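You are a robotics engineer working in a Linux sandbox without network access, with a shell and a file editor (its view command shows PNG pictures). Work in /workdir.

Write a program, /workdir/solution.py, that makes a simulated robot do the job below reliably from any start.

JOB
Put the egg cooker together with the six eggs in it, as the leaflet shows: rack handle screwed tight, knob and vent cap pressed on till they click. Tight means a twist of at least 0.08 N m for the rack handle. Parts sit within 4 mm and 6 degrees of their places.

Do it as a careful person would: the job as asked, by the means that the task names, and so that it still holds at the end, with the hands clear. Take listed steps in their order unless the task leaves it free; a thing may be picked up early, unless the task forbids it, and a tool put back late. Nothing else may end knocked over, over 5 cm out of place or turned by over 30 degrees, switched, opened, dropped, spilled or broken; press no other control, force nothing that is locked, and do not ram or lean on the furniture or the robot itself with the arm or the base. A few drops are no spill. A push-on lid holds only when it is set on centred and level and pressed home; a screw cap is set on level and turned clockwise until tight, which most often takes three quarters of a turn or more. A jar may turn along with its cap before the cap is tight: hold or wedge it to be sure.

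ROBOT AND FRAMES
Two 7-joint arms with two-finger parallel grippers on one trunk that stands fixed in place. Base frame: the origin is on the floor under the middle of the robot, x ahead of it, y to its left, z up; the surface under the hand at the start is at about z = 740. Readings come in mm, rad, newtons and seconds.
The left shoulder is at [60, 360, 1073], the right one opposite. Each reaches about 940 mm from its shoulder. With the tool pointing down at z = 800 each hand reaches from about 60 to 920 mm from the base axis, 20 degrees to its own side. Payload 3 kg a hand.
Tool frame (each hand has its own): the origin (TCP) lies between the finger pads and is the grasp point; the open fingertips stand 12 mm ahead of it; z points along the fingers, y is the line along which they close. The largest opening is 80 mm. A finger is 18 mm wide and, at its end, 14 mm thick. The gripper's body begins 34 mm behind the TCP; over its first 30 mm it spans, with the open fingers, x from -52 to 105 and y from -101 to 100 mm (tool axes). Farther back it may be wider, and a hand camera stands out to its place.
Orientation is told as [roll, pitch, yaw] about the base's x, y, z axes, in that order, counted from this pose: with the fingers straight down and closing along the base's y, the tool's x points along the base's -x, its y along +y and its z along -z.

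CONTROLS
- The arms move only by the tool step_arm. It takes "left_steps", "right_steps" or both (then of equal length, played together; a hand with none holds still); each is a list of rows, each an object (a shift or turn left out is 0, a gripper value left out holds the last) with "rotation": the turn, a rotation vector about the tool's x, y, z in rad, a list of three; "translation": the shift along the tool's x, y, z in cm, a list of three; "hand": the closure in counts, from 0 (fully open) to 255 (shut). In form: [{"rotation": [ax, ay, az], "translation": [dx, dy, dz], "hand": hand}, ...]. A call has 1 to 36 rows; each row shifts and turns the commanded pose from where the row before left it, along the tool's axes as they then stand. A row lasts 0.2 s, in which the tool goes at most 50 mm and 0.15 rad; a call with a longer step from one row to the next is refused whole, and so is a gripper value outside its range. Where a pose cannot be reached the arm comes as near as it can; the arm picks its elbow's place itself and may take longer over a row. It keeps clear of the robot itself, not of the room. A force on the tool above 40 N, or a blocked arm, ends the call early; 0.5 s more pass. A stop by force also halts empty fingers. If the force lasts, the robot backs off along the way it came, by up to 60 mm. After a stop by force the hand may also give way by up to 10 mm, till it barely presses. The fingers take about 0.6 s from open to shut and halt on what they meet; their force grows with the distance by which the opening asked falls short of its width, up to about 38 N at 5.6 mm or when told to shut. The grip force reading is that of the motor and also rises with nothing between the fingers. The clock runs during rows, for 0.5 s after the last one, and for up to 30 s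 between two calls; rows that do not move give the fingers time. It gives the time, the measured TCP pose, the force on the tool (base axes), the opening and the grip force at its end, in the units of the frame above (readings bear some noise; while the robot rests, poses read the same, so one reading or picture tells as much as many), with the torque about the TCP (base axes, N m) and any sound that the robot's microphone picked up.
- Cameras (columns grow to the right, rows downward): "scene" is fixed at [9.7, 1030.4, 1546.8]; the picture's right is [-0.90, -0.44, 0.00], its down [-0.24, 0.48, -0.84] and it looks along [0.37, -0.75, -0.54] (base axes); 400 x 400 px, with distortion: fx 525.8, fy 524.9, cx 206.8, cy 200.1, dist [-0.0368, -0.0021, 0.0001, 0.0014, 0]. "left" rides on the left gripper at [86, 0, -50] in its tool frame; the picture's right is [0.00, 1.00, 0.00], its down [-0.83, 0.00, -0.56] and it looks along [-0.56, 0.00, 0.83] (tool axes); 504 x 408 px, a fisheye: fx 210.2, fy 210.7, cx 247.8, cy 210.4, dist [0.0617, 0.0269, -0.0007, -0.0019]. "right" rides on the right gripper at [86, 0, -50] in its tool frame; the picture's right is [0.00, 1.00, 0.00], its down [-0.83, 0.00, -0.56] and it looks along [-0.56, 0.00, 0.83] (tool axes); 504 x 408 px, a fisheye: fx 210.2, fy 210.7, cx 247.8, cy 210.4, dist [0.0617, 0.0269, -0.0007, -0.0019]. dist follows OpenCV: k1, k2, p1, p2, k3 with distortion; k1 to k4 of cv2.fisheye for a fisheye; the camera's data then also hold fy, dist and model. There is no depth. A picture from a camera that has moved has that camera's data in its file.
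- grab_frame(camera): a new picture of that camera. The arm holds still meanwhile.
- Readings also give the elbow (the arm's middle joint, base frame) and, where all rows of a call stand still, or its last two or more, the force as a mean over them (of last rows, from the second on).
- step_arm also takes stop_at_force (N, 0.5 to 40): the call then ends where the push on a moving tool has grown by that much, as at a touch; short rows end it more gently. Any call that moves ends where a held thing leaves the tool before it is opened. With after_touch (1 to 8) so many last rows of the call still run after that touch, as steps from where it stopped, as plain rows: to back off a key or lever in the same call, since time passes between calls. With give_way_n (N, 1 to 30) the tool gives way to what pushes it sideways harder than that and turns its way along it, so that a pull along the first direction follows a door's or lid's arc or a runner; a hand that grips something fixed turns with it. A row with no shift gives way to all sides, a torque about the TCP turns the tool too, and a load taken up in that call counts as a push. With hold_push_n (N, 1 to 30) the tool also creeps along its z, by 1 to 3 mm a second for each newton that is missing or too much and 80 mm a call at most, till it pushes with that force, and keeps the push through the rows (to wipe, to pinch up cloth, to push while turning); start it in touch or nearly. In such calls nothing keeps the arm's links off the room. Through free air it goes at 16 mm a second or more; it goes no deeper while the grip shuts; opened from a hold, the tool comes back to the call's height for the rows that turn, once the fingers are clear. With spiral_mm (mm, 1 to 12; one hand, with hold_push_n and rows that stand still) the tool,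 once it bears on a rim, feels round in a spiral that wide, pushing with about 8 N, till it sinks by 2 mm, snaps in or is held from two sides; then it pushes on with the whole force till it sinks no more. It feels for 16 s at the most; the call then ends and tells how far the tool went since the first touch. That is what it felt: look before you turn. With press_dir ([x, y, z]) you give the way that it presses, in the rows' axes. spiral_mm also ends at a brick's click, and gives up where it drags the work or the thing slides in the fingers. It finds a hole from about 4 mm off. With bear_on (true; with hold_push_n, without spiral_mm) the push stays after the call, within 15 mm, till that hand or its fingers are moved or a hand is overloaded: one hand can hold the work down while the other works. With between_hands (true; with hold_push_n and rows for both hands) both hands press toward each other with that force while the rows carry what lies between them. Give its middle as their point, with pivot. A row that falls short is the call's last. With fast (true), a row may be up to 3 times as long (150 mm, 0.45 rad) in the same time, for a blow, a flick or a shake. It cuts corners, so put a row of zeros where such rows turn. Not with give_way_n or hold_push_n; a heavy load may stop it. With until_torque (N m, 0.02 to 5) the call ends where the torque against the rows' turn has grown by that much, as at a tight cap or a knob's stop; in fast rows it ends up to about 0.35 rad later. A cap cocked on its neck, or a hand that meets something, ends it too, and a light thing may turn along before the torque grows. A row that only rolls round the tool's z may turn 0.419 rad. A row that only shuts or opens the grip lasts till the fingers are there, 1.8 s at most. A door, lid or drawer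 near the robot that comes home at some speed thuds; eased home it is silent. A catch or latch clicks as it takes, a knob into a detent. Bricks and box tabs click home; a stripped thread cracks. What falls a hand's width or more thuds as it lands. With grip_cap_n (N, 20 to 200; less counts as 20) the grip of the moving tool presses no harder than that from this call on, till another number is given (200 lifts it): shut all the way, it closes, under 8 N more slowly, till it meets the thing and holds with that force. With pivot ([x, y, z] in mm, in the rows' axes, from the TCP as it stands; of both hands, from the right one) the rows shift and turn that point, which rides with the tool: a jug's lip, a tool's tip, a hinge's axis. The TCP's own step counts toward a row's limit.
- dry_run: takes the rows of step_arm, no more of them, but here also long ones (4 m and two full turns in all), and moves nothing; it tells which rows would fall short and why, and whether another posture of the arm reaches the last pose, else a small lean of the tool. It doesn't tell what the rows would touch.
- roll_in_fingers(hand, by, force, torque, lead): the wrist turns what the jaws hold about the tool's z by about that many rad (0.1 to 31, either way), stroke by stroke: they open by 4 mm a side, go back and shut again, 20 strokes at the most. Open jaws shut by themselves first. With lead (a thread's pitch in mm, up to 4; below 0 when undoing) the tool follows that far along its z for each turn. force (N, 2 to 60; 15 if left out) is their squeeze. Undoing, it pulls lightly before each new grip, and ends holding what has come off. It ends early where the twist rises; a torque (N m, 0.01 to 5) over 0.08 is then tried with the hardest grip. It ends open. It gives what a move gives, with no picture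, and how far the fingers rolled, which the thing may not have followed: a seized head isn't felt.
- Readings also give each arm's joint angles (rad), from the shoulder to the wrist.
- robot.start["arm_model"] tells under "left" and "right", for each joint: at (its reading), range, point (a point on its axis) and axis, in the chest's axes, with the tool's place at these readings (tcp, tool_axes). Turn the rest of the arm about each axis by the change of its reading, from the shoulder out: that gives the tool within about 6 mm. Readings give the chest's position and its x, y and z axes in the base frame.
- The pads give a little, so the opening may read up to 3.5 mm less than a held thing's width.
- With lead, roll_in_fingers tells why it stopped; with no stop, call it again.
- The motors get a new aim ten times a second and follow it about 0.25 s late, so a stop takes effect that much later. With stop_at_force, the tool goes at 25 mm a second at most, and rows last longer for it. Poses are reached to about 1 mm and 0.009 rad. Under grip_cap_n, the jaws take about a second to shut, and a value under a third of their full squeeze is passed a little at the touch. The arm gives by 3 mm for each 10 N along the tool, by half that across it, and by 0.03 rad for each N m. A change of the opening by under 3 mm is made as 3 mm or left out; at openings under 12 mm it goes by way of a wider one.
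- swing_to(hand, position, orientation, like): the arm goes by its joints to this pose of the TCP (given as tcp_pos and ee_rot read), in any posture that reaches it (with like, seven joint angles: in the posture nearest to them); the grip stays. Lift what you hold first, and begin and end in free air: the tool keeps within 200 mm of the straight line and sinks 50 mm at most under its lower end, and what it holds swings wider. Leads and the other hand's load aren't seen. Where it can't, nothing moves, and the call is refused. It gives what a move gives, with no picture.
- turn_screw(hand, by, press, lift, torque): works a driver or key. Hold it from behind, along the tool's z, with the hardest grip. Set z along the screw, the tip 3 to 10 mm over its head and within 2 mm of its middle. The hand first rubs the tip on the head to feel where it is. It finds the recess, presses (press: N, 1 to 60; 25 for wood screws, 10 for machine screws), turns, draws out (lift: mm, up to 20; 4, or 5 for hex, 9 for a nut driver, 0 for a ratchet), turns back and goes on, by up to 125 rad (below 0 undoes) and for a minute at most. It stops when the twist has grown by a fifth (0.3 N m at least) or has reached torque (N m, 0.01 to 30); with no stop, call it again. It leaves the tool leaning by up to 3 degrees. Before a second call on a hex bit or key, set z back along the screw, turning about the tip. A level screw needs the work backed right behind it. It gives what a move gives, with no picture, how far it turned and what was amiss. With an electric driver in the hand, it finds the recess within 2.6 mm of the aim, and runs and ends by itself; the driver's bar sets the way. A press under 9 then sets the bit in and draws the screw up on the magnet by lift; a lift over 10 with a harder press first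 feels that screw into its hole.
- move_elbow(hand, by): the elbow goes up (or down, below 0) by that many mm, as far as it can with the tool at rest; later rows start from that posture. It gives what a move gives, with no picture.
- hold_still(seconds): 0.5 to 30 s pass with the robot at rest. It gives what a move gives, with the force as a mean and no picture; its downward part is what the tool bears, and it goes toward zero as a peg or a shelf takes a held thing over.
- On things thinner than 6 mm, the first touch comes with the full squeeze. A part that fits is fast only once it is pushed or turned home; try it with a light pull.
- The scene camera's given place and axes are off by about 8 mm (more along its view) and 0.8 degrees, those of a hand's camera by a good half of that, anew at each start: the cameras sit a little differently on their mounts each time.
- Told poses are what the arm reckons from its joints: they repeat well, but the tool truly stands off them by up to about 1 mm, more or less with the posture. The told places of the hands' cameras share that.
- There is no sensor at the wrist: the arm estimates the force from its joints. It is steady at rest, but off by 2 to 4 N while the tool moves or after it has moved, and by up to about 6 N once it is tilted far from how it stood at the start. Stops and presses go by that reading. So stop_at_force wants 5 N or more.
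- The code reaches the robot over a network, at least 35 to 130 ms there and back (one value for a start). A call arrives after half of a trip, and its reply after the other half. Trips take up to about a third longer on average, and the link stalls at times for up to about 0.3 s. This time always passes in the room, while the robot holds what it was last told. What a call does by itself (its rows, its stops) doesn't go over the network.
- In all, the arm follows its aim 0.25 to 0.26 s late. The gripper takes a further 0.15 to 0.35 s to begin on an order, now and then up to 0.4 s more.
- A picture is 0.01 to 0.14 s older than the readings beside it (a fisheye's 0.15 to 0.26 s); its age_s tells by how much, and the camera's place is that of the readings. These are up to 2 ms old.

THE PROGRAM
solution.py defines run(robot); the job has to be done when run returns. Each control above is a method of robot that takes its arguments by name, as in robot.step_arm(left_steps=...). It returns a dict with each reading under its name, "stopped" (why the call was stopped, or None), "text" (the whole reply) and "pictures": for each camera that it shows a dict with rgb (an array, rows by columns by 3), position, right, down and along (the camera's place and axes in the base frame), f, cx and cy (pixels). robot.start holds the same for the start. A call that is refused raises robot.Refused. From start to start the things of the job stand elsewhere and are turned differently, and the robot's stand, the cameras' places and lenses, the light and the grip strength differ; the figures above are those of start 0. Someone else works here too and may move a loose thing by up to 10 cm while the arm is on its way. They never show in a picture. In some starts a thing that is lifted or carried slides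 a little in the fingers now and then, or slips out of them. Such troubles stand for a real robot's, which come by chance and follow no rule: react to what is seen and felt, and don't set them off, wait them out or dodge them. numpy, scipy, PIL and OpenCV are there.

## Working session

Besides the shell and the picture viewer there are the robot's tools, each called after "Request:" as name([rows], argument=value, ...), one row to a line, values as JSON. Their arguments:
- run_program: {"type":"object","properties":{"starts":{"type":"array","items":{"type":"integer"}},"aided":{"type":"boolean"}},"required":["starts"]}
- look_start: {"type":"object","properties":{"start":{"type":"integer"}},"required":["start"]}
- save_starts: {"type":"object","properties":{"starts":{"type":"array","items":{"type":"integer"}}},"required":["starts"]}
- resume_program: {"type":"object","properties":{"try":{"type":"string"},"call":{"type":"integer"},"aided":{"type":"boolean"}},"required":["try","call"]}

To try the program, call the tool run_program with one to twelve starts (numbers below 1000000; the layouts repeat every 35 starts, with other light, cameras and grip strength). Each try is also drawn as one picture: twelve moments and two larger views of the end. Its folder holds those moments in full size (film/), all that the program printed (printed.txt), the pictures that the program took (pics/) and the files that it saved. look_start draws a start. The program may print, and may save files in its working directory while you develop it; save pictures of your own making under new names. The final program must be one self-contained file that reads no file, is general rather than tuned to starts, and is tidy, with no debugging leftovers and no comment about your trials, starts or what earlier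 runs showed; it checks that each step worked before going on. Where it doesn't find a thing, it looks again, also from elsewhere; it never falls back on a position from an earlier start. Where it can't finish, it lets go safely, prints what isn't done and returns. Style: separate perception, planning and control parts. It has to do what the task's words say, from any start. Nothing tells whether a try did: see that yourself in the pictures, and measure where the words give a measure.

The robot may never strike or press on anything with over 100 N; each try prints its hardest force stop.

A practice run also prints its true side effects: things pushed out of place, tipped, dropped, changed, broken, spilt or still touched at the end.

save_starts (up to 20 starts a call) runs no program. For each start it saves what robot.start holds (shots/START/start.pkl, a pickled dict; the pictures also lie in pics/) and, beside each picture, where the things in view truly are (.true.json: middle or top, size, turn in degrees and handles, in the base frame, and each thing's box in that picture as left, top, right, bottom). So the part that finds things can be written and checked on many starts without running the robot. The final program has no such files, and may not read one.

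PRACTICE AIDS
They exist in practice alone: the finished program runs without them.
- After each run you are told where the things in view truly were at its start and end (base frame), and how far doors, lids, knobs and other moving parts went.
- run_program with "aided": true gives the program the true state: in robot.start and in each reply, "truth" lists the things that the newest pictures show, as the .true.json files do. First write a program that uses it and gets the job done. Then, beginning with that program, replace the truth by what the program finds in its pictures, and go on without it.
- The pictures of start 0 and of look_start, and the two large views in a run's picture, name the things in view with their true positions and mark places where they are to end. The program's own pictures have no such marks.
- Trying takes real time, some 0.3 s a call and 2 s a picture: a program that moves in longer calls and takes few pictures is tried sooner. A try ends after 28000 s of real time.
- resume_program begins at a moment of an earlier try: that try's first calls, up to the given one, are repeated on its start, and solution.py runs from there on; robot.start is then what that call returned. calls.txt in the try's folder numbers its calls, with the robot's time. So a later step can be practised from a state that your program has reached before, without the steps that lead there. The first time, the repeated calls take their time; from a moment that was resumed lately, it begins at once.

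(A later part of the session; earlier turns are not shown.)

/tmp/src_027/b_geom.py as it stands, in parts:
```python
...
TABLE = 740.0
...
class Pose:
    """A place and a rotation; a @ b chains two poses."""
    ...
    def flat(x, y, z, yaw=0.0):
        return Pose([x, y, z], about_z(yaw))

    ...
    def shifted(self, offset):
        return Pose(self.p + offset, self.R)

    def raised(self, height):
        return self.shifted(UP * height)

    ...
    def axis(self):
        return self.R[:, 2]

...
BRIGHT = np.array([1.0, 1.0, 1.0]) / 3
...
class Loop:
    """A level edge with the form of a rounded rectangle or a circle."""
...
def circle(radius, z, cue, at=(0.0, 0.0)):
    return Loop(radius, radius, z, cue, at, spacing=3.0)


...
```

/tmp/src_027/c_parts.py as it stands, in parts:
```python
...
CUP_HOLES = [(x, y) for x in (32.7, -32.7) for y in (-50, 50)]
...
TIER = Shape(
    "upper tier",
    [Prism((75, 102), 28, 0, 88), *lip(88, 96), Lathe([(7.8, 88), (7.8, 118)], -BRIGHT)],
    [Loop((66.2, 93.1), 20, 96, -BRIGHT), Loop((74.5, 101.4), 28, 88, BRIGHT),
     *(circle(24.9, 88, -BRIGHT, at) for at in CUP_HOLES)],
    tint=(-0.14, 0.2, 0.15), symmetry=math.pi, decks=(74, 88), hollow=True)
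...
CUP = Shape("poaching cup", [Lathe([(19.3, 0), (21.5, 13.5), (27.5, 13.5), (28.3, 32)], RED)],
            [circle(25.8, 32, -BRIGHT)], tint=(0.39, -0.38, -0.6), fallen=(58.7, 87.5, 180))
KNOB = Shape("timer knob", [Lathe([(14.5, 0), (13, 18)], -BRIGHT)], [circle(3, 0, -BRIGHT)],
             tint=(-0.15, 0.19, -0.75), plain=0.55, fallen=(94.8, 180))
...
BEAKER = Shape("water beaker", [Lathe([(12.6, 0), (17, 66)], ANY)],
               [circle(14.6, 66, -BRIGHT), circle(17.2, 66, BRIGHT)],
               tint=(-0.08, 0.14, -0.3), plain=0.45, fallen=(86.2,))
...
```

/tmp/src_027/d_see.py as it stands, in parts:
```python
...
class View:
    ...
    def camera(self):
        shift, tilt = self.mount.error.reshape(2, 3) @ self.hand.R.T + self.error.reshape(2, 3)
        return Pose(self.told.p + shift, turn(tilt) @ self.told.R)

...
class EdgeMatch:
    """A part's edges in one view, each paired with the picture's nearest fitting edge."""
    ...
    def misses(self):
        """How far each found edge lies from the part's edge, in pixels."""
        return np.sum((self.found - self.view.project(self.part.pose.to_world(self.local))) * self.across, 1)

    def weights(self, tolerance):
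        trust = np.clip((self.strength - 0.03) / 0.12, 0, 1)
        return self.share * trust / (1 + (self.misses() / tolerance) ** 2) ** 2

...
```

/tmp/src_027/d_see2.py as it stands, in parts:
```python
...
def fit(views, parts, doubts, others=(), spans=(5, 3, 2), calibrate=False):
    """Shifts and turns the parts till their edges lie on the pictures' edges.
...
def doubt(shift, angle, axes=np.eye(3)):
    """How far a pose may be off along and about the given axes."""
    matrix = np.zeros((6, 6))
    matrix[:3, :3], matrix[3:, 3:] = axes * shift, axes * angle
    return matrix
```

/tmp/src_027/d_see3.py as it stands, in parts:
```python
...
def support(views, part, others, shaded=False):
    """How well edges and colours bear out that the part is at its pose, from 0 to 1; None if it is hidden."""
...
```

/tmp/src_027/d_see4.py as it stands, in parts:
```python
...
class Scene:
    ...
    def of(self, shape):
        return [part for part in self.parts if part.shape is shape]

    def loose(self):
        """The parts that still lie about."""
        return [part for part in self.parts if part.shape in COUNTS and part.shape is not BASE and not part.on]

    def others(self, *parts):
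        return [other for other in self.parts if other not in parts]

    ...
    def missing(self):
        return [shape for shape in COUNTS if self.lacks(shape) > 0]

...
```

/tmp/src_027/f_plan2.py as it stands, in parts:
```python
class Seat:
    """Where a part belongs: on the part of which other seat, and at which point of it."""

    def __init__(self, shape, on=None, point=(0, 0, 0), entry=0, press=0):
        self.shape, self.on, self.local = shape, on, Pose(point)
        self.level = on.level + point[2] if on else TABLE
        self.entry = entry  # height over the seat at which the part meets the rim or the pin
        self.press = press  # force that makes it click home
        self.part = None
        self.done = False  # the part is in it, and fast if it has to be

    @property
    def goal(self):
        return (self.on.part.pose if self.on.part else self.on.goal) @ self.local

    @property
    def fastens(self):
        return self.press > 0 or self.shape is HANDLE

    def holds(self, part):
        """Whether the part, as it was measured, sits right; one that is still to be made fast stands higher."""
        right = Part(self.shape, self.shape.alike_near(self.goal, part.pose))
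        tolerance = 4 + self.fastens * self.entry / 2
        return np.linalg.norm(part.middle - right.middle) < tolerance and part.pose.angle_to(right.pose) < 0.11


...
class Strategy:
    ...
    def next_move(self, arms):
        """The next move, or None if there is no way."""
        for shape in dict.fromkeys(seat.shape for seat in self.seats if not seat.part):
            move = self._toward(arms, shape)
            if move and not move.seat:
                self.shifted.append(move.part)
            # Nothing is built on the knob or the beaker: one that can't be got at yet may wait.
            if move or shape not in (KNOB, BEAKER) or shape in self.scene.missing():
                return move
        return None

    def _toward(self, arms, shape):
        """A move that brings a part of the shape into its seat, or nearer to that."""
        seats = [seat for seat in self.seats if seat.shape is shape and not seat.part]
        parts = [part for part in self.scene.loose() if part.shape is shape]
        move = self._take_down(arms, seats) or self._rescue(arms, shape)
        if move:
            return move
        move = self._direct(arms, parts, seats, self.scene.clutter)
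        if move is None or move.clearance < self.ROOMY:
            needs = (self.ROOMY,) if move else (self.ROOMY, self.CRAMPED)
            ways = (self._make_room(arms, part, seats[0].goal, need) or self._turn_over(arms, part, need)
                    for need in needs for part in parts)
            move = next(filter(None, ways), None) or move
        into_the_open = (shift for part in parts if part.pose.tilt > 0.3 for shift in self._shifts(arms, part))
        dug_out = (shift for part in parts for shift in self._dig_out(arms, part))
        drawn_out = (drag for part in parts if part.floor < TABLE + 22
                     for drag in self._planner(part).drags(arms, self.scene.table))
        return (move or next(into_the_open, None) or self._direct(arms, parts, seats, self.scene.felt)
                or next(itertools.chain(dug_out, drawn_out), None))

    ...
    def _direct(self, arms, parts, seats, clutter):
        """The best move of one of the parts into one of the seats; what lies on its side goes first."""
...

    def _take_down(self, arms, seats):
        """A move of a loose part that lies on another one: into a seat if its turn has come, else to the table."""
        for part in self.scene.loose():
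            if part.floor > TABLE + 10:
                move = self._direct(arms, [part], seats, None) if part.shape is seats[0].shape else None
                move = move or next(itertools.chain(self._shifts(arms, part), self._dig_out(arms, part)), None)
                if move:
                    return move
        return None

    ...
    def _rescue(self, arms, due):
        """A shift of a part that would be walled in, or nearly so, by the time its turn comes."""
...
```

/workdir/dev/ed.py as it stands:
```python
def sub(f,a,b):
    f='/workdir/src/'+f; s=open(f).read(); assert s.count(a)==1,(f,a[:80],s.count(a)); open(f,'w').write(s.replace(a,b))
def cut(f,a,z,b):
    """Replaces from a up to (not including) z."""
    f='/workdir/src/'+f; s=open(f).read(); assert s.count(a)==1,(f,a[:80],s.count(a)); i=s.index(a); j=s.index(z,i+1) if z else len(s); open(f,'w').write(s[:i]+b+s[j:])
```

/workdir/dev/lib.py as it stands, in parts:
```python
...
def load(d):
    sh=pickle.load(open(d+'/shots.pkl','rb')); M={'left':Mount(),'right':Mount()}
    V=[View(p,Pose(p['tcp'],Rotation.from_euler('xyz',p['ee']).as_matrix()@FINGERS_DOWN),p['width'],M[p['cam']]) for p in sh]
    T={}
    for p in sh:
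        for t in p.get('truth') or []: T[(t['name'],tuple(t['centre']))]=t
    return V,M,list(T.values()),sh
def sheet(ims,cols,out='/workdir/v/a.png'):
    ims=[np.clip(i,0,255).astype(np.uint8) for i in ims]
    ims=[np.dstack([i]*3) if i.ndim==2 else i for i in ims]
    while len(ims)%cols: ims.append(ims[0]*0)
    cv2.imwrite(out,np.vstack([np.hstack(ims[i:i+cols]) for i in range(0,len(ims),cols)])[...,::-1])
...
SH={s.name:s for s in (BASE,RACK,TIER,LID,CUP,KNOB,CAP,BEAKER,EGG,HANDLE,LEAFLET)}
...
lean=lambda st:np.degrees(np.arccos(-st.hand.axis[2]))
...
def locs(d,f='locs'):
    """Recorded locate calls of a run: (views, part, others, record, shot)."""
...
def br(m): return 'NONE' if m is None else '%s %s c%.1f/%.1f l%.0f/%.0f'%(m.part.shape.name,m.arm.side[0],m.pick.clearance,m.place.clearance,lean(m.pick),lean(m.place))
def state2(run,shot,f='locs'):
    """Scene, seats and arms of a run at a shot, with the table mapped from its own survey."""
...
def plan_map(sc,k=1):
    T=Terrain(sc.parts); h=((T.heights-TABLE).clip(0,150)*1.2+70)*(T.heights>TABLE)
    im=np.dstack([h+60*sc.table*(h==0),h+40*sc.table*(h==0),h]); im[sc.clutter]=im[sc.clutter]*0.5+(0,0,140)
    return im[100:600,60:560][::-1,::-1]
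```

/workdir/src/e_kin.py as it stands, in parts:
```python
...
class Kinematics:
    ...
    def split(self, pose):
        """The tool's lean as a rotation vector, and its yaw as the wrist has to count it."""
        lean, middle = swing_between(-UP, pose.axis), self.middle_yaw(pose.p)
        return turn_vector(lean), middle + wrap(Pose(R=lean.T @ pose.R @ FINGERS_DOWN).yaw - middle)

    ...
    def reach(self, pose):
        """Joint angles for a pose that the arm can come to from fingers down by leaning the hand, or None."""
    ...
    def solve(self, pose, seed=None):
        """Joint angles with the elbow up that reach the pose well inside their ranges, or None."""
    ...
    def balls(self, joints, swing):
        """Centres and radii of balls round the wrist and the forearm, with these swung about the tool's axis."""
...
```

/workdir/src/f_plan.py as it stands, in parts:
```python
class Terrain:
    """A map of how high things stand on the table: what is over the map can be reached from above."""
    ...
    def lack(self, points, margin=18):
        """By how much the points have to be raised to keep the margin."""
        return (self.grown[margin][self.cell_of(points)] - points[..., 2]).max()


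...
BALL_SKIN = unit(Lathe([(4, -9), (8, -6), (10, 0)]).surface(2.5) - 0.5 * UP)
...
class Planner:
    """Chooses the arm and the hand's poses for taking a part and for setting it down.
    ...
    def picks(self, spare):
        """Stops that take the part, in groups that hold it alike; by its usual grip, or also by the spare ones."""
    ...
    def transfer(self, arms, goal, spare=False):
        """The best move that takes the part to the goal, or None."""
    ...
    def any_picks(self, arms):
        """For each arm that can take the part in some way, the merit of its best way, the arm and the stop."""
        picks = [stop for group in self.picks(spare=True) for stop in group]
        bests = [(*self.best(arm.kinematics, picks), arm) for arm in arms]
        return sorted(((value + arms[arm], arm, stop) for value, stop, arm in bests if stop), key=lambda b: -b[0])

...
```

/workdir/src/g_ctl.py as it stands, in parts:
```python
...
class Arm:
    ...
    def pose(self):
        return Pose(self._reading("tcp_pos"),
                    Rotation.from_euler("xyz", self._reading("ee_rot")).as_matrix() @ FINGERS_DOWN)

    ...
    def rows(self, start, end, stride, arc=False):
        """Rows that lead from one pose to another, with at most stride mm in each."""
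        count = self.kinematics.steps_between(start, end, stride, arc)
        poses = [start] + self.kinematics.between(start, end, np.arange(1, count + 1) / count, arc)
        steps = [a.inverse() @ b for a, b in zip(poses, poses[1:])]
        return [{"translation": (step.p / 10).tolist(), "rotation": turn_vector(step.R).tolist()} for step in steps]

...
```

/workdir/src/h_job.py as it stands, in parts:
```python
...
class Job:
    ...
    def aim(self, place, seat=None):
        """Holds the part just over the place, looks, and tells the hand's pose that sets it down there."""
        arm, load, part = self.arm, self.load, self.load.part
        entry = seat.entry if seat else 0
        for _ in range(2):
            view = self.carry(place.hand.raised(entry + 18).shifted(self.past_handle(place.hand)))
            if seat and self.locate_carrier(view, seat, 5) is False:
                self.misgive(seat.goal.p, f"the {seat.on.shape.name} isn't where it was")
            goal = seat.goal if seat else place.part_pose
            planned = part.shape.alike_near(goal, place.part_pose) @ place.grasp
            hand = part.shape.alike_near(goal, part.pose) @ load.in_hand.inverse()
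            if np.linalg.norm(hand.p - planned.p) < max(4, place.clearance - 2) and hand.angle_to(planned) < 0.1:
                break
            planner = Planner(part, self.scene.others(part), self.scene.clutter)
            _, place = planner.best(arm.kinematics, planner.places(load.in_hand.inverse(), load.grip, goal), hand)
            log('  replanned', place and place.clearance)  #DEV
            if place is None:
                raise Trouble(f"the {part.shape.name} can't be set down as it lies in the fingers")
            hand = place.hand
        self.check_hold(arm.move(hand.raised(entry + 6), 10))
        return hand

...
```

```bash
cd /workdir && sed -n 98,160p src/d_see.py; cat src/d_see2.py; sed -n 214,235p src/d_see3.py; grep -n "class Loop" -A32 src/b_geom.py; grep -n "class Shape" -A50 src/b_geom.py
```

```text
class EdgeMatch:
    """A part's edges in one view, each paired with the picture's nearest fitting edge."""

    def __init__(self, view, part, others, span):
        self.view, self.part = view, part
        pose = part.pose
        local, tangents, normals, cues = part.shape.edges(pose.to_local(view.camera.p))
        seen = np.flatnonzero(view.sees(pose.to_world(local), [part, *others])) if len(local) else []
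        self.local, self.count = local[seen], len(seen)
        if not self.count:
            return
        points = pose.to_world(self.local)
        pixels = view.project(points)
        slopes = np.stack([view.project(points + 0.1 * e) - pixels for e in np.eye(3)], -1) / 0.1
        along = np.einsum("nij,nj->ni", slopes, tangents[seen] @ pose.R.T)
        outward = np.einsum("nij,nj->ni", slopes, normals[seen] @ pose.R.T)
        self.across = unit(along)[:, ::-1] * (1, -1)
        self.across *= np.where(np.sum(self.across * outward, 1) < 0, -1, 1)[:, None]
        self.slope = np.einsum("ni,nij->nj", self.across, slopes)
        self.pixels, self.slopes, self.cues = pixels, slopes, cues[seen]
        offset, self.strength = self._search(pixels, unit(along), self.cues, span)
        self.found = pixels + offset[:, None] * self.across
        # Points closer together than the picture can resolve count for less.
        self.share = np.clip(np.linalg.norm(along, axis=1) * 3.5 / 4, 0.15, 1)

    def _search(self, pixels, along, cues, span):
        offsets = np.arange(-math.ceil(2 * span) - 3, math.ceil(2 * span) + 4) / 2
        line = pixels[:, None] + offsets[:, None] * self.across[:, None]
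        colours = sum(self.view.sample(line + k * along[:, None]) for k in (-1.0, 0.0, 1.0)) / 3
        inner, outer = colours[:, :-4], colours[:, 4:]
        step = np.linalg.norm(inner - outer, axis=2)
        ratio = np.log((inner + 12) / (outer + 12))
        cued = np.where(cues.any(1)[:, None], np.einsum("nsc,nc->ns", ratio, cues), np.linalg.norm(ratio, axis=2))
        peak = (step[:, 1:-1] >= step[:, :-2]) & (step[:, 1:-1] >= step[:, 2:])
        strength = np.where(peak, np.clip(cued[:, 1:-1], 0, None), 0)
        best = np.argmax(np.sqrt(strength) * np.exp(-0.5 * (offsets[3:-3] / span) ** 2), axis=1)
        rows = np.arange(len(best))
        before, at, after = (step[rows, best + k] for k in range(3))
        fine = np.clip(0.25 * (before - after) / np.minimum(before - 2 * at + after, -1e-6), -0.25, 0.25)
        strength = strength[rows, best]
        strength[self.view.sample(line[rows, best + 3], self.view.clear) < 0.99] = 0
        return offsets[3:-3][best] + fine, strength

    def votes(self, shifts, width=1):
        """How much edge the picture shows within width pixels of the part's edges, for each of several shifts."""
        pixels = self.pixels + np.einsum("nij,sj->sni", self.slopes, shifts)
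        inner, outer = (self.view.sample(pixels + k * self.across) for k in (-width, width))
        ratio = np.log((inner + 12) / (outer + 12))
        cued = np.where(self.cues.any(1), np.sum(ratio * self.cues, 2), np.linalg.norm(ratio, axis=2)).clip(0)
        return cued / (cued + 0.1) * (self.view.sample(pixels, self.view.clear) > 0.99) @ self.share

    def misses(self):
        """How far each found edge lies from the part's edge, in pixels."""
        return np.sum((self.found - self.view.project(self.part.pose.to_world(self.local))) * self.across, 1)

    def weights(self, tolerance):
        trust = np.clip((self.strength - 0.03) / 0.12, 0, 1)
        return self.share * trust / (1 + (self.misses() / tolerance) ** 2) ** 2

    def motion_slopes(self, pivot):
        """Change of the edges' pixel places with a shift of the part and a turn about pivot."""
        return np.hstack([self.slope, np.cross(self.part.pose.to_world(self.local) - pivot, self.slope)])


MOUNT_DOUBT = 5.0, 0.007  # how far a camera's told place and axes may be off


def fit(views, parts, doubts, others=(), spans=(5, 3, 2), calibrate=False):
    """Shifts and turns the parts till their edges lie on the pictures' edges.

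    A doubt is a 6 x 6 matrix whose columns are the shifts and turns that a part may plausibly be off by.
    With calibrate, the cameras' mounts are corrected as well.
    """
    mounts = list({id(view.mount): view.mount for view in views}.values()) if calibrate else []
    size = 6 * (len(parts) + len(mounts) + calibrate * len(views))
    taken = np.zeros(size)
    for span in spans:
        matches = [(i, j, EdgeMatch(view, part, [o for o in (*parts, *others) if o is not part], span))
                   for i, view in enumerate(views) for j, part in enumerate(parts) if view.faces(part)]
        for tolerance in (span, span / 2):
            normal, pull = np.eye(size), -taken
            for i, j, match in matches:
                if match.count < 4:
                    continue
                blocks, slopes = [j], [match.motion_slopes(parts[j].middle) @ doubts[j]]
                if calibrate:
                    view = views[i]
                    moved = -match.motion_slopes(view.camera.p)
                    blocks += [len(parts) + mounts.index(view.mount), len(parts) + len(mounts) + i]
                    slopes += [moved @ doubt(*MOUNT_DOUBT, axes=view.hand.R), moved @ view.doubt]
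                index = (6 * np.array(blocks)[:, None] + np.arange(6)).ravel()
                slopes, weights = np.hstack(slopes), match.weights(tolerance) / 0.7 ** 2
                normal[np.ix_(index, index)] += slopes.T @ (slopes * weights[:, None])
                pull[index] += slopes.T @ (weights * match.misses())
            step = np.linalg.solve(normal, pull)
            taken += step
            steps = iter(step.reshape(-1, 6))
            for part, matrix in zip(parts, doubts):
                change = matrix @ next(steps)
                part.pose = part.pose.turned(turn(change[3:]), part.middle).shifted(change[:3])
            for mount in mounts:
                mount.error += doubt(*MOUNT_DOUBT) @ next(steps)
            for view, change in zip(views, steps):
                view.error += view.doubt @ change


def doubt(shift, angle, axes=np.eye(3)):
    """How far a pose may be off along and about the given axes."""
    matrix = np.zeros((6, 6))
    matrix[:3, :3], matrix[3:, 3:] = axes * shift, axes * angle
    return matrix
def sliding(shape, slack, rise=0):
    """The doubt of a part that may be shifted and turned on what it rests on."""
    return doubt([slack, slack, rise], [0, 0, slack / shape.reach])


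def on_table(shape, slack):
    """The doubt of a part on the table; an egg may stand a little higher, in its tray."""
    return sliding(shape, slack, 2.5 if shape is EGG else 0)


def tumbled(shape):
    """The doubt of a part that may lean on something."""
    return doubt(4, 8 / shape.reach)


def rocking(lever, angle, slack):
    """The doubt of a round part that may lean in its seat, about a point that is lever mm under its middle."""
    matrix = doubt(slack, (angle, angle, 0))
    matrix[1, 3], matrix[0, 4] = -lever * angle, lever * angle
    return matrix


98:class Loop:
99-    """A level edge with the form of a rounded rectangle or a circle."""
100-
101-    def __init__(self, half, corner, z, cue, at=(0.0, 0.0), keep=None, spacing=4.0):
102-        hx, hy = (half, half) if np.isscalar(half) else half
103-        points, normals = [], []
104-        arc_count = max(4, round(corner * math.pi / 2 / spacing))
105-        for quarter, (sx, sy) in enumerate(((1, 1), (-1, 1), (-1, -1), (1, -1))):
106-            angles = (quarter + (np.arange(arc_count) + 0.5) / arc_count) * math.pi / 2
107-            out = np.stack([np.cos(angles), np.sin(angles)], 1)
108-            centre = np.array([sx * (hx - corner), sy * (hy - corner)])
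109-            points.append(centre + corner * out)
110-            normals.append(out)
111-            following = centre * ((-1, 1) if quarter % 2 == 0 else (1, -1))
112-            count = round(np.linalg.norm(following - centre) / spacing)
113-            side = np.array([-math.sin(quarter * math.pi / 2), math.cos(quarter * math.pi / 2)])
114-            shares = (np.arange(count)[:, None] + 0.5) / max(count, 1)
115-            points.append(centre + shares * (following - centre) + corner * side)
116-            normals.append(np.tile(side, (count, 1)))
117-        points, normals = np.concatenate(points) + at, np.concatenate(normals)
118-        if keep:
119-            normals, points = normals[keep(points)], points[keep(points)]
120-        self.points = np.column_stack([points, np.full(len(points), z)])
121-        self.normals = np.column_stack([normals, np.zeros(len(points))])
122-        self.tangents = np.cross(UP, self.normals)
123-        self.z, self.cue = z, cue
124-
125-    def shows_to(self, eye):
126-        """An edge at the part's foot shows from below, any other from above."""
127-        return eye[2] > self.z if self.z else eye[2] < 0
128-
129-
130-class Line:
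236:class Shape:
237-    """A part's solids, visible edges and colour; the origin is the middle of its foot."""
238-
239-    def __init__(self, name, solids, loops=(), tint=(0, 0, 0), plain=0.5, symmetry=0, tilts=(0,), fallen=(),
240-                 decks=(), bulk=(), hollow=False):
241-        self.name, self.solids, self.loops = name, solids, loops
242-        self.tint = np.array(tint)  # its colour against the table top's, as View.tints counts it
243-        self.plain = plain  # the support, in close pictures, from which its pose is beyond doubt
244-        self.symmetry = symmetry  # smallest turn that leaves it alike; 0 for a round part
245-        self.tilts = np.radians(tilts)  # tilts of its axis at which it usually rests on the table
246-        self.all_tilts = np.radians([*tilts, *fallen])  # and those that it may take after a fall
247-        self.decks = decks  # heights at which other parts may come to lie on it
248-        self.hollow = hollow  # it fits over solid parts that sit in the cooker
249-        self.skin = np.concatenate([s.surface(6.0) for s in solids])
250-        self.fine_skin = np.concatenate([s.surface(1.0) for s in (*solids, *bulk)]).astype(np.float32)
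251-        self.height = max(s.z1 for s in solids)
252-        self.middle = UP * self.height / 2
253-        self.radius = np.hypot(self.skin[:, 0], self.skin[:, 1]).max()
254-        self.reach = np.linalg.norm(self.skin - self.middle, axis=1).max()
255-
256-    def distance(self, points):
257-        return np.min([s.distance(points) for s in self.solids], axis=0)
258-
259-    def barred_by(self, parts):
260-        """Those of the parts in whose place it can't be."""
261-        return [part for part in parts if not (self.hollow and part.on) or part.shape.hollow]
262-
263-    def resting(self, tilt):
264-        """Its pose at that tilt, counted from the point of the table under its middle."""
265-        R = turn([0, tilt, 0])
266-        return Pose(-R @ self.middle - UP * ((self.skin - self.middle) @ R[2]).min(), R)
267-
268-    def settled(self, pose, floor=TABLE):
269-        """The pose in which it comes to rest on a floor when it is let go at a pose."""
270-        tilt = min(self.all_tilts, key=lambda tilt: abs(tilt - pose.tilt))
271-        axis = about_z(math.atan2(pose.axis[1], pose.axis[0])) @ turn([0, tilt, 0]) @ UP
272-        pose = pose.turned(swing_between(pose.axis, axis), pose.to_world(self.middle))
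273-        return pose.raised(floor - pose.to_world(self.skin)[:, 2].min())
274-
275-    def alike_near(self, goal, pose):
276-        """The goal, turned about its axis as near to the pose as leaves the shape looking the same."""
277-        yaw = (goal.inverse() @ pose).yaw
278-        return goal @ Pose(R=about_z(yaw - wrap(yaw, self.symmetry) if self.symmetry else yaw))
279-
280-    def edges(self, eye):
281-        """Edge points, their tangents, outward normals and cues, as seen from eye."""
282-        parts = [(loop.points, loop.tangents, loop.normals, loop.cue) for loop in self.loops if loop.shows_to(eye)]
283-        for solid in self.solids:
284-            if isinstance(solid, Lathe) and solid.cue is not None:
285-                points, normals = solid.outline(eye)
286-                parts.append((points, unit(np.cross(normals, eye - points)), normals, solid.cue))
```

```bash
cd /workdir && cat > dev/tierfit.py <<'E'
exec(open('/workdir/dev/lib.py').read())
name=sys.argv[1]; S=SH[name]
G=[]
for d in sorted(glob.glob('/workdir/runs/029_*')+glob.glob('/workdir/runs/027_start12*')):
    for vs,p,o,L,shot in locs(d):
        if p.shape is not S or p.pose.tilt>0.05: continue
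        lv={'upper tier':(740,787.8),'base':(740,),'lid':(740,875.5),'rack':(740,780)}[name]
        z=min(lv,key=lambda z:abs(z-p.pose.p[2]))
        p.pose=Pose.flat(*p.pose.p[:2],z,p.pose.yaw)
        fit(vs,[p],[doubt([3,3,1.5],[0,0,.03])],o,(4,3,2))
        if (support(vs,p,o,shaded=True) or 0)<0.45: continue
        dz=p.pose.p[2]-z; rows=[]
        for v in vs:
            m=EdgeMatch(v,p,o,2)
            if m.count<10: continue
            # which loop each point belongs to
            which=np.full(m.count,-1); nrm=np.zeros((m.count,3))
            for k,l in enumerate(S.loops):
                dd,ii=cKDTree(l.points).query(m.local); which[dd<1e-6]=k; nrm[dd<1e-6]=l.normals[ii[dd<1e-6]]
            sl=m.slope@p.pose.R
            rows.append((which,nrm,sl,m.local,m.misses()+sl[:,2]*dz,m.weights(1.2)))
        if rows: G.append((len(vs),z,round(np.mean([v.camera.p[2] for v in vs])-z-S.height,0),dz,[np.concatenate(x) for x in zip(*rows)]))
    del vs
pickle.dump(G,open('/tmp/G_%s.pkl'%name.split()[-1],'wb'))
for key in sorted({(g[0],g[1],g[2]//50*50) for g in G}):
    a=[g[3] for g in G if (g[0],g[1],g[2]//50*50)==key]; print(key,len(a),np.round([np.mean(a),np.std(a)],2))
E
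export OMP_NUM_THREADS=1; (python3 dev/tierfit.py "upper tier" > /tmp/o1 2>&1 & python3 dev/tierfit.py base > /tmp/o2 2>&1; wait); cat /tmp/o1 /tmp/o2
```

```text
(1, 740, np.float64(50.0)) 34 [0.59 0.39]
(1, 787.8, np.float64(0.0)) 3 [1.44 0.02]
(1, 787.8, np.float64(50.0)) 73 [0.89 0.44]
(1, 787.8, np.float64(100.0)) 11 [0.36 0.55]
(2, 787.8, np.float64(100.0)) 17 [0.72 0.66]
(2, 787.8, np.float64(150.0)) 15 [1.57 0.32]
(10, 787.8, np.float64(150.0)) 2 [0.95 0.04]
(10, 787.8, np.float64(200.0)) 1 [-0.82  0.  ]
(1, 740, np.float64(0.0)) 3 [1.04 0.56]
(1, 740, np.float64(50.0)) 28 [0.33 0.46]
(1, 740, np.float64(100.0)) 22 [0.24 0.5 ]
(1, 740, np.float64(150.0)) 28 [0.3  0.61]
(2, 740, np.float64(150.0)) 18 [0.4  0.44]
(2, 740, np.float64(200.0)) 25 [0.81 0.41]
```

```bash
cd /workdir && cat > /tmp/c.py <<'E'
import pickle,numpy as np,sys
np.set_printoptions(precision=2,suppress=True,linewidth=170)
for nm,groups in (('tier',[[0],[1],[2,3,4,5]]),('base',[[0],[1],[2],[3],[4]])):
    G=pickle.load(open('/tmp/G_%s.pkl'%nm,'rb'))
    n=3*len(groups)+ (2 if nm=='tier' else 0); N=np.eye(n)*0.5; b=np.zeros(n); cnt=np.zeros(len(groups))
    for _,z,h,dz,(which,nrm,sl,loc,miss,w) in G:
        J=np.zeros((len(w),n))
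        for gi,g in enumerate(groups):
            k=np.isin(which,g); cnt[gi]+=w[k].sum()
            J[k,3*gi]=(sl[:,0]*nrm[:,0])[k]; J[k,3*gi+1]=(sl[:,1]*nrm[:,1])[k]; J[k,3*gi+2]=sl[k,2]
        if nm=='tier':
            k=which>=2; J[k,-2]=(sl[:,0]*np.sign(loc[:,0]))[k]; J[k,-1]=(sl[:,1]*np.sign(loc[:,1]))[k]
        P=np.column_stack([sl[:,0],sl[:,1],sl[:,1]*loc[:,0]-sl[:,0]*loc[:,1],sl[:,2]])
        w=w*(which>=0)*min(1,20/max(w.sum(),1))
        H=P.T@(P*w[:,None])+np.diag([.02,.02,10,4]); X=P.T@(J*w[:,None]); r=P.T@(w*miss)
        N+=J.T@(J*w[:,None])-X.T@np.linalg.solve(H,X); b+=J.T@(w*miss)-X.T@np.linalg.solve(H,r)
    x=np.linalg.solve(N,b); print(nm,cnt.round()); print(x[:3*len(groups)].reshape(-1,3),x[3*len(groups):]); print(np.sqrt(np.diag(np.linalg.inv(N))))
E
python3 /tmp/c.py
```

```text
tier [14075.  7382. 11566.]
[[0.35 0.35 0.5 ]
 [0.26 0.18 0.49]
 [0.03 0.04 0.65]] [ 0.17 -0.13]
[0.07 0.09 0.1  0.08 0.1  0.13 0.05 0.05 0.11 0.05 0.06]
base [9272. 5093. 4782. 5173. 1501.]
[[ 0.1   0.05  0.43]
 [ 0.25 -0.06  0.29]
 [-0.38 -0.23  0.68]
 [ 0.12 -0.14  0.34]
 [ 0.05 -0.14  1.87]] []
[0.06 0.09 0.11 0.11 0.12 0.16 0.18 0.11 0.24 0.11 0.1  0.16 0.11 0.1  0.22]
```

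```bash
cd /workdir && cat > /tmp/e.py <<'E'
exec(open('/workdir/dev/ed.py').read())
sub('c_parts.py','''    [Loop((66.2, 93.1), 20, 96, -BRIGHT), Loop((74.5, 101.4), 28, 88, BRIGHT),
     *(circle(24.9, 88, -BRIGHT, at) for at in CUP_HOLES)],''','''    [Loop((66.5, 93.4), 20, 96.4, -BRIGHT), Loop((74.7, 101.6), 28, 88.4, BRIGHT),
     *(circle(24.9, 88.5, -BRIGHT, at) for at in CUP_HOLES)],''')
sub('f_plan2.py','''    @property
    def fastens(self):''','''    @property
    def target(self):
        """The goal, drawn a little against the tier's play in the base, so that the two plays don't add up."""
        play = self.on.goal.p - self.on.part.pose.p if self.on.shape is TIER else np.zeros(3)
        return self.goal.shifted(np.clip(play / 2, -1, 1) * (1, 1, 0))

    @property
    def fastens(self):''')
sub('h_job.py','goal = seat.goal if seat else place.part_pose','goal = seat.target if seat else place.part_pose')
E
python3 /tmp/e.py; for s in 127 145 153 162; do echo == $s; grep "TROUBLE\|EXAMINED\|SHIFT" runs/029_start$s/log.txt | cut -c1-170; done
```

```text
== 127
> plan poaching cup SHIFT right 24.1 [(18.0, array([766., -60., 769.]), 10, 2), (9.0, array([490.,  74., 769.]), 10, 92)]
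> plan poaching cup SHIFT right 17.0 [(9.0, array([789.,  39., 776.]), 20, 78), (4.5, array([624., 102., 776.]), 20, 78)]
> plan upper tier SHIFT left 26.7 [(18.0, array([739., 213., 846.]), 0, -1), (18.0, array([715., 225., 846.]), 0, 89)]
> plan water beaker SHIFT right 22.1 [(18.0, array([844., -40., 796.]), 20, 30), (18.0, array([ 475., -210.,  796.]), 20, 60)]
> plan upper tier SHIFT left 27.5 [(18.0, array([716., 225., 847.]), 0, -1), (18.0, array([715., 225., 846.]), 0, -1)]
> plan egg SHIFT right 19.6 [(3.0, array([681., -52., 818.]), 16, -30), (18.0, array([492., 224., 772.]), 20, -29)]
> EXAMINED egg 0.55 [490. 225. 768.] [489.7 225.  767.8] 0
> TROUBLE the left arm fell short
> TROUBLE the poaching cup isn't where it was
> EXAMINED poaching cup 0.54 [539. 103. 763.] [542.  106.7 755.6] 0
== 145
> TROUBLE the vent cap isn't where it was
> EXAMINED vent cap 0.93 [548.  82. 744.] [546.6  82.7 746.2] 0
== 153
> plan rack handle SHIFT right 20.9 [(6.0, array([ 525., -254.,  758.]), 1, 68), (18.0, array([ 430., -240.,  758.]), 1, 68)]
> plan rack handle SHIFT right 23.5 [(18.0, array([ 431., -234.,  755.]), 1, 75), (18.0, array([430.,  90., 755.]), 1, 75)]
> TROUBLE stopped in row 8 (right hand): the held thing left the tool; the commanded pose is now the measured one
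> TROUBLE the lid slipped out of the fingers
> EXAMINED lid 0.51 [ 732. -322.  779.] [ 731.5 -321.6  779.2] 0
== 162
> plan poaching cup SHIFT right 24.1 [(18.0, array([765., -60., 769.]), 10, 4), (9.0, array([490.,  74., 769.]), 10, 94)]
> plan poaching cup SHIFT right 16.3 [(9.0, array([788.,  39., 776.]), 20, 81), (4.5, array([622., 106., 776.]), 20, -9)]
> plan upper tier SHIFT left 26.7 [(18.0, array([738., 213., 846.]), 0, -1), (18.0, array([715., 225., 846.]), 0, 89)]
> plan water beaker SHIFT right 22.2 [(18.0, array([843., -40., 796.]), 20, 30), (18.0, array([ 475., -210.,  796.]), 20, 0)]
> plan upper tier SHIFT left 27.5 [(18.0, array([716., 226., 847.]), 0, -1), (18.0, array([715., 225., 846.]), 0, -1)]
> TROUBLE stopped in row 4 (right hand): the held thing left the tool; the commanded pose is now the measured one
> TROUBLE the egg slipped out of the fingers
> EXAMINED egg 0.71 [ 578. -408.  773.] [ 579.3 -406.6  771.5] 31
> plan upper tier SHIFT left 27.6 [(18.0, array([715., 225., 847.]), 0, -1), (18.0, array([610., 225., 846.]), 0, -1)]
> TROUBLE stopped in row 12 (right hand): the held thing left the tool; the commanded pose is now the measured one
> TROUBLE the egg slipped out of the fingers
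> EXAMINED egg 0.67 [ 550. -159.  764.] [ 550.6 -158.5  761.8] 84
> plan egg SHIFT left 14.8 [(1.5, array([ 549., -160.,  768.]), 9, -116), (18.0, array([776., 104., 767.]), 7, 4)]
> TROUBLE the hand didn't get round the egg
> plan egg SHIFT left 17.9 [(4.5, array([ 549., -162.,  767.]), 17, -115), (12.0, array([774., 103., 767.]), 15, -85)]
> EXAMINED egg 0.65 [775. 105. 760.] [776.  104.1 759.5] 82
> plan egg SHIFT left 24.7 [(18.0, array([776., 103., 759.]), 2, -84), (18.0, array([776., 105., 761.]), 7, 6)]
> EXAMINED egg 0.68 [775. 105. 760.] [778.1 105.4 760.3] 84
> plan upper tier SHIFT left 28.7 [(18.0, array([611., 225., 847.]), 0, -1), (18.0, array([565., 225., 846.]), 0, -1)]
> TROUBLE the upper tier isn't where it was
> EXAMINED upper tier 0.61 [592. 240. 799.] [592.  240.5 799. ] 0
> TROUBLE stopped in row 5 (right hand): the held thing left the tool; the commanded pose is now the measured one
> TROUBLE the poaching cup slipped out of the fingers
> EXAMINED poaching cup 0.65 [ 880. -281.  754.] [ 879.1 -281.2  757.7] 1
```

```bash
cd /workdir && grep -n "^> plan\|TROUBLE\|LEAN\|^> find" runs/029_start127/log.txt | cut -c1-170 | head -70; n=$(grep -n "fell short" runs/029_start127/log.txt | cut -d: -f1); sed -n "$((n-5)),$((n+2))p" runs/029_start127/log.txt | cut -c1-420
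```

```text
24:> find water beaker 0.44 [844.5 -38.9 773. ] 0.0
25:> find rack handle 0.82 [ 569.6 -196.8  752. ] 1.38
26:> find timer knob 0.81 [877.6  68.4 749. ] 0.0
27:> find vent cap 0.92 [ 515.9 -197.5  747.4] 0.0
28:> find egg 0.83 [ 511.3 -397.2  770.6] 0.0
29:> find egg 0.83 [ 607.4 -291.1  771.5] 0.0
30:> find egg 0.81 [ 537.2 -276.3  770.1] 0.0
31:> find egg 0.81 [ 581.5 -411.9  771.3] 0.0
32:> find egg 0.8 [ 524.3 -336.8  770.5] 0.0
33:> find egg 0.74 [ 594.4 -351.4  771.3] 0.0
34:> plan poaching cup SHIFT right 24.1 [(18.0, array([766., -60., 769.]), 10, 2), (9.0, array([490.,  74., 769.]), 10, 92)]
52:> plan poaching cup SHIFT right 17.0 [(9.0, array([789.,  39., 776.]), 20, 78), (4.5, array([624., 102., 776.]), 20, 78)]
70:> plan upper tier SHIFT left 26.7 [(18.0, array([739., 213., 846.]), 0, -1), (18.0, array([715., 225., 846.]), 0, 89)]
90:> plan water beaker SHIFT right 22.1 [(18.0, array([844., -40., 796.]), 20, 30), (18.0, array([ 475., -210.,  796.]), 20, 60)]
109:> plan upper tier SHIFT left 27.5 [(18.0, array([716., 225., 847.]), 0, -1), (18.0, array([715., 225., 846.]), 0, -1)]
129:> plan water beaker seat left 28.2 [(18.0, array([ 475., -210.,  797.]), 0, -50), (18.0, array([531., -94., 810.]), 0, -30)]
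150:> plan rack seat left 27.7 [(18.0, array([526., 217., 774.]), 0, -29), (18.0, array([645., -54., 814.]), 0, -30)]
177:> plan rack handle seat left 5.2 [(3.0, array([ 580., -189.,  763.]), 15, -137), (9.0, array([641., -60., 858.]), 90, -130)]
215:> plan egg seat right 19.0 [(4.5, array([ 583., -410.,  777.]), 20, 32), (6.0, array([683., -53., 818.]), 20, 31)]
243:> LEAN 6.1
244:> plan egg SHIFT right 19.6 [(3.0, array([681., -52., 818.]), 16, -30), (18.0, array([492., 224., 772.]), 20, -29)]
272:> plan egg seat left 22.4 [(18.0, array([492., 224., 773.]), 20, -13), (6.0, array([682., -51., 818.]), 20, 31)]
295:> LEAN 2.5
296:> plan egg seat right 18.1 [(6.0, array([ 608., -291.,  777.]), 10, 27), (3.0, array([609., -52., 818.]), 10, 151)]
325:> LEAN 1.7
326:> plan egg seat right 25.9 [(9.0, array([ 594., -351.,  777.]), 0, 5), (12.0, array([ 681., -111.,  818.]), 0, 81)]
353:> LEAN 1.0
354:> plan egg seat right 24.0 [(9.0, array([ 511., -397.,  777.]), 0, 32), (6.0, array([ 612., -113.,  818.]), 0, 111)]
382:> LEAN 2.6
383:> plan egg seat right 24.2 [(6.0, array([ 537., -276.,  776.]), 0, 26), (12.0, array([679.,   8., 818.]), 0, 101)]
410:> LEAN 1.3
411:> plan egg seat right 23.1 [(6.0, array([ 524., -337.,  776.]), 0, 4), (6.0, array([610.,   8., 818.]), 0, 71)]
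438:> LEAN 1.4
439:> plan upper tier seat left 26.5 [(18.0, array([715., 224., 847.]), 0, -1), (18.0, array([645., -55., 894.]), 0, -90)]
475:> plan timer knob seat left 16.7 [(6.0, array([875.,  71., 759.]), 30, -50), (9.0, array([530., -16., 788.]), 30, -20)]
500:> plan poaching cup seat left 22.4 [(18.0, array([491.,  75., 777.]), 0, -34), (4.5, array([ 677., -103.,  901.]), 0, -29)]
502:> TROUBLE the left arm fell short
513:> plan poaching cup seat right 22.3 [(18.0, array([491.,  73., 777.]), 0, 106), (4.5, array([ 675., -104.,  901.]), 0, 110)]
519:> TROUBLE the poaching cup isn't where it was
538:> plan poaching cup seat right 22.1 [(18.0, array([542., 107., 777.]), 0, -24), (4.5, array([ 675., -104.,  901.]), 0, -20)]
560:> plan poaching cup seat right 21.6 [(18.0, array([ 815., -146.,  777.]), 0, 30), (4.5, array([677.,  -5., 899.]), 0, 30)]
581:> plan poaching cup seat right 19.6 [(18.0, array([ 883., -275.,  777.]), 10, 2), (6.0, array([ 612., -102.,  900.]), 10, 220)]
603:> plan poaching cup seat left 19.5 [(9.0, array([624., 105., 777.]), 10, -62), (4.5, array([613.,  -6., 899.]), 10, -210)]
626:> plan lid seat right 27.2 [(18.0, array([ 738., -321.,  803.]), 0, 2), (18.0, array([643., -56., 939.]), 0, 0)]
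660:> plan vent cap seat right 25.0 [(18.0, array([ 516., -197.,  755.]), 0, 65), (6.0, array([644., -53., 961.]), 0, 60)]
#328 shot 79 left 
>   locate timer knob 0.86 [-1.   0.4  0.6] [0.2 1.7 0. ]
> SEATED timer knob True [0.2 0.7 0.5] 1.4 q3 -0.136
> plan poaching cup seat left 22.4 [(18.0, array([491.,  75., 777.]), 0, -34), (4.5, array([ 677., -103.,  901.]), 0, -29)]
#329 step l 17  t848.2 [517.7, 15.0, 913.2] [1.8, -21.4, -24.3] F [1.7, 0.6, -0.7] w 67.1 g 0.1  [('left hand out of reach, approached as far as the arm can', 'row 7 (row 7: joint 5, 6 at its end (1 is at the shoulder); short by 8.0 mm and 0.052 rad)')]
> TROUBLE the left arm fell short
#330 step l 7  t849.0 [516.8, 16.2, 920.8] [1.8, -21.8, -24.3] F [0.9, 1.0, 0.0] w 67.1 g 0.0  [('left hand out of reach, approached as far as the arm can', 'row 1 (row 1: joint 5, 6 at its end (1 is at the shoulder); short by 10.0 mm and 0.017 rad)')]
#331 swin l 0 {'position': [400.0, 520.0, 1080.0], 'orientation': [0, 0, 0], 'like': [-0.4400335002771512, -0.5429438366584123, 2.992094862432603e-07, 2.5801266846961255, 0.00010421742339916021, 1.1044938388960515, -0.4400544509128453]} t853.6 [400.0, 520.3, 1080.0] [0.1, 0.0, 0.3] F [0.8, 0.1, 0.5] w 67.1 g 0.0  
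```

```bash
cd /workdir && cat > /tmp/a.py <<'E'
exec(open('/workdir/dev/lib.py').read())
sc,seats,arms=state2('029_127',10)
im=np.ascontiguousarray(plan_map(sc).astype(np.uint8))
T=Terrain(sc.parts); h=((T.heights-TABLE).clip(0,150)*1.2+70)*(T.heights>TABLE)
im=np.dstack([h+60*sc.table*(h==0),h+40*sc.table*(h==0),h]); im[sc.clutter]=im[sc.clutter]*0.5+(0,0,140)
sheet([im[100:700][::-1,::-1]],1)
k=sc.of(KNOB)[0]; print(k.middle)
def tr(*gone):
    pl=Planner(k,sc.others(k,*gone),sc.clutter)
    return [(a.side,round(v,1),s.clearance,round(lean(s)),s.hand.axis.round(2),round(np.degrees(a.kinematics.split(s.hand)[1]))) for v,a,s in pl.any_picks(arms)], br(pl.transfer(arms,seats[1].goal))
cups=sorted(sc.of(CUP),key=lambda c:np.linalg.norm(c.middle-k.middle)); t=sc.of(TIER)[0]; b=sc.of(BEAKER)[0]
print('none',tr()); print('tier',tr(t)); print('cup',tr(cups[0])); print('beaker',tr(b)); print('cup+b',tr(cups[0],b)); print('cups+b',tr(*cups,b)); print('t+b',tr(t,b)); print('t+c',tr(t,cups[0])); print('all',tr(t,b,*cups))
E
OMP_NUM_THREADS=1 python3 /tmp/a.py
```

```text
[877.85  67.72 749.  ]
none ([], 'NONE')
tier ([('left', np.float64(6.4), np.float64(12.0), 30, array([ 0.43, -0.25, -0.87]), -30)], 'timer knob l c12.0/9.0 l30/30')
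cup ([], 'NONE')
beaker ([], 'NONE')
cup+b ([], 'NONE')
cups+b ([], 'NONE')
t+b ([('left', np.float64(6.4), np.float64(12.0), 30, array([ 0.43, -0.25, -0.87]), -30)], 'timer knob l c12.0/9.0 l30/30')
t+c ([('left', np.float64(6.7), np.float64(12.0), 30, array([ 0.43, -0.25, -0.87]), -30)], 'timer knob l c12.0/9.0 l30/30')
all ([('left', np.float64(7.1), np.float64(18.0), 30, array([ 0.47, -0.17, -0.87]), -20)], 'timer knob l c18.0/9.0 l30/30')
```

View /workdir/v/a.png

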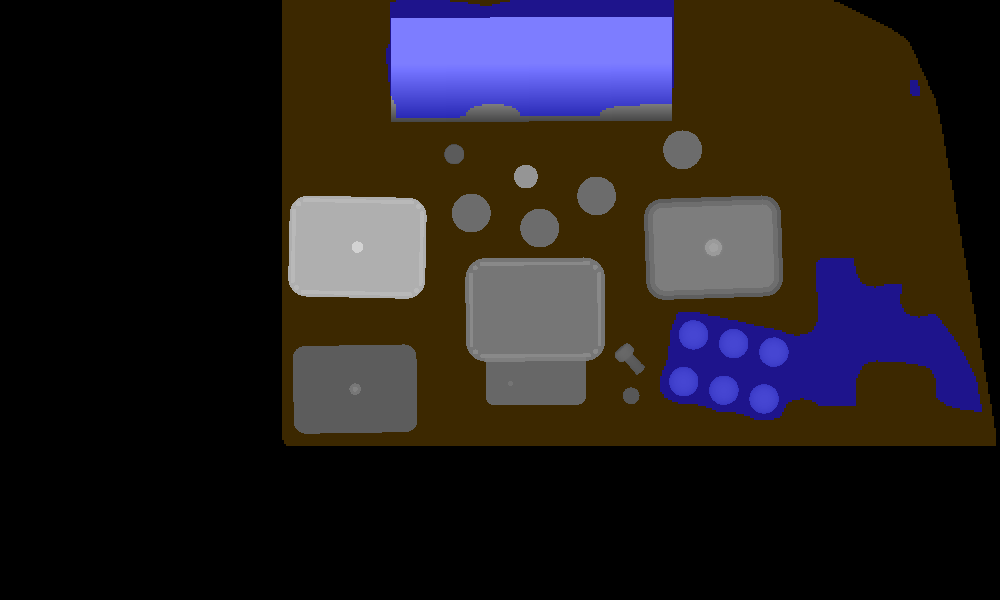

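```bash
cd /workdir && cat > /tmp/a.py <<'E'
exec(open('/workdir/dev/lib.py').read())
sc,seats,arms=state2('029_127',10)
k=sc.of(KNOB)[0]; t=sc.of(TIER)[0]
for label,pose in (('as is',t.pose),('turned',Pose.flat(730,235,740,np.pi/2))):
  t.pose=pose
  pl=Planner(k,sc.others(k),sc.clutter)
  stops=[s for g in pl.picks(True) for s in g]
  for a in arms:
    K=a.kinematics; out=[]
    for s in stops:
        if s.hand.axis[0]<0.1: continue
        j=K.reach(s.hand)
        if j is None or K.solve(s.hand.raised(70),j) is None: continue
        c,r=K.balls(j,0); l=[pl.terrain.lack(cc+rr*BALL_SKIN,0) for cc,rr in zip(c,r)]
        out.append((round(float(max(l))),int(np.argmax(l)),round(float(pl.terrain.lack(c[:,None]+r[:,None,None]*BALL_SKIN,6))),float(s.clearance),round(lean(s)),s.hand.axis.round(2).tolist(),round(np.degrees(K.split(s.hand)[1])),j[3].round(2)))
    print(label,a.side,len(out)); [print('  ',o) for o in sorted(out)[:4]]
E
OMP_NUM_THREADS=1 python3 /tmp/a.py
```

```text
as is left 0
as is right 0
turned left 2
   (28, 5, 36, 6.0, 30, [0.43, -0.25, -0.87], -30, np.float64(0.81))
   (30, 5, 38, 9.0, 30, [0.43, -0.25, -0.87], -30, np.float64(0.79))
turned right 0
```

```bash
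cd /workdir && cat > /tmp/e.py <<'E'
exec(open('/workdir/dev/ed.py').read())
cut('f_plan2.py','''        for shape in dict.fromkeys(seat.shape''','''        move = self._direct(arms, parts, seats, self.scene.clutter)''','''        due = []
        for shape in dict.fromkeys(seat.shape for seat in self.seats if not seat.part):
            due.append(shape)
            # Nothing is built on the knob or the beaker: one that can't be got at yet may wait.
            if shape not in (KNOB, BEAKER) or shape in self.scene.missing():
                break
        moves = (self._rescue(arms, shape) or self._toward(arms, shape) for shape in due)
        move = self._take_down(arms, due) or next(filter(None, moves), None)
        if move and not move.seat:
            self.shifted.append(move.part)
        return move

    def _open_seats(self, shape):
        return [seat for seat in self.seats if seat.shape is shape and not seat.part]

    def _toward(self, arms, shape):
        """A move that brings a part of the shape into its seat, or nearer to that."""
        seats, parts = self._open_seats(shape), [part for part in self.scene.loose() if part.shape is shape]
''')
sub('f_plan2.py','def _take_down(self, arms, seats):','def _take_down(self, arms, due):')
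sub('f_plan2.py','''                move = self._direct(arms, [part], seats, None) if part.shape is seats[0].shape else None
''','''                move = self._direct(arms, [part], self._open_seats(part.shape), None) if part.shape in due else None
''')
E
python3 /tmp/e.py; sed -n 46,100p src/f_plan2.py; export OMP_NUM_THREADS=1; timeout 300 python3 dev/t3.py "[0,9,14]"; dev/mk.sh dev/dbg.py
```

```text
class Strategy:
    """Chooses what to move next: the part whose turn it is, or first one that has to make room."""

    ROOMY, CRAMPED = 3.0, 1.5  # clearances of the hand that are wanted, and that will do

    def __init__(self, scene, seats):
        self.scene, self.seats = scene, seats
        self.within_reach = []  # loose parts that the growing cooker won't wall in
        self.shifted = []

    def next_move(self, arms):
        """The next move, or None if there is no way."""
        due = []
        for shape in dict.fromkeys(seat.shape for seat in self.seats if not seat.part):
            due.append(shape)
            # Nothing is built on the knob or the beaker: one that can't be got at yet may wait.
            if shape not in (KNOB, BEAKER) or shape in self.scene.missing():
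                break
        moves = (self._rescue(arms, shape) or self._toward(arms, shape) for shape in due)
        move = self._take_down(arms, due) or next(filter(None, moves), None)
        if move and not move.seat:
            self.shifted.append(move.part)
        return move

    def _open_seats(self, shape):
        return [seat for seat in self.seats if seat.shape is shape and not seat.part]

    def _toward(self, arms, shape):
        """A move that brings a part of the shape into its seat, or nearer to that."""
        seats, parts = self._open_seats(shape), [part for part in self.scene.loose() if part.shape is shape]
        move = self._direct(arms, parts, seats, self.scene.clutter)
        if move is None or move.clearance < self.ROOMY:
            needs = (self.ROOMY,) if move else (self.ROOMY, self.CRAMPED)
            ways = (self._make_room(arms, part, seats[0].goal, need) or self._turn_over(arms, part, need)
                    for need in needs for part in parts)
            move = next(filter(None, ways), None) or move
        into_the_open = (shift for part in parts if part.pose.tilt > 0.3 for shift in self._shifts(arms, part))
        dug_out = (shift for part in parts for shift in self._dig_out(arms, part))
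        drawn_out = (drag for part in parts if part.floor < TABLE + 22
                     for drag in self._planner(part).drags(arms, self.scene.table))
        return (move or next(into_the_open, None) or self._direct(arms, parts, seats, self.scene.felt)
                or next(itertools.chain(dug_out, drawn_out), None))

    def _planner(self, part, others=None):
        return Planner(part, self.scene.others(part) if others is None else others, self.scene.clutter)

    def _direct(self, arms, parts, seats, clutter):
        """The best move of one of the parts into one of the seats; what lies on its side goes first."""
        planners = [Planner(part, self.scene.others(part), clutter) for part in parts]
        moves = []
        for seat in seats:
            for move in filter(None, (planner.transfer(arms, seat.goal) for planner in planners)):
                move.seat = seat
                moves.append(move)
            if any(move.clearance >= self.ROOMY for move in moves):
0 41s max 12s handleE r c9.0/18.0 l10/10 [ 380. -186.]->[355. 135. 752.];
9 53s max 11s ng cup r c9.0/18.0 l30/30 [849. -75.]->[ 490. -120.  756.]; ng cup l c12.0/18.0 l0/0 [761.  29.]->[ 490. -225.  756.];
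14 39s max 14s ng cup l c12.0/18.0 l10/10 [718.  70.]->[385. 195. 756.];
```

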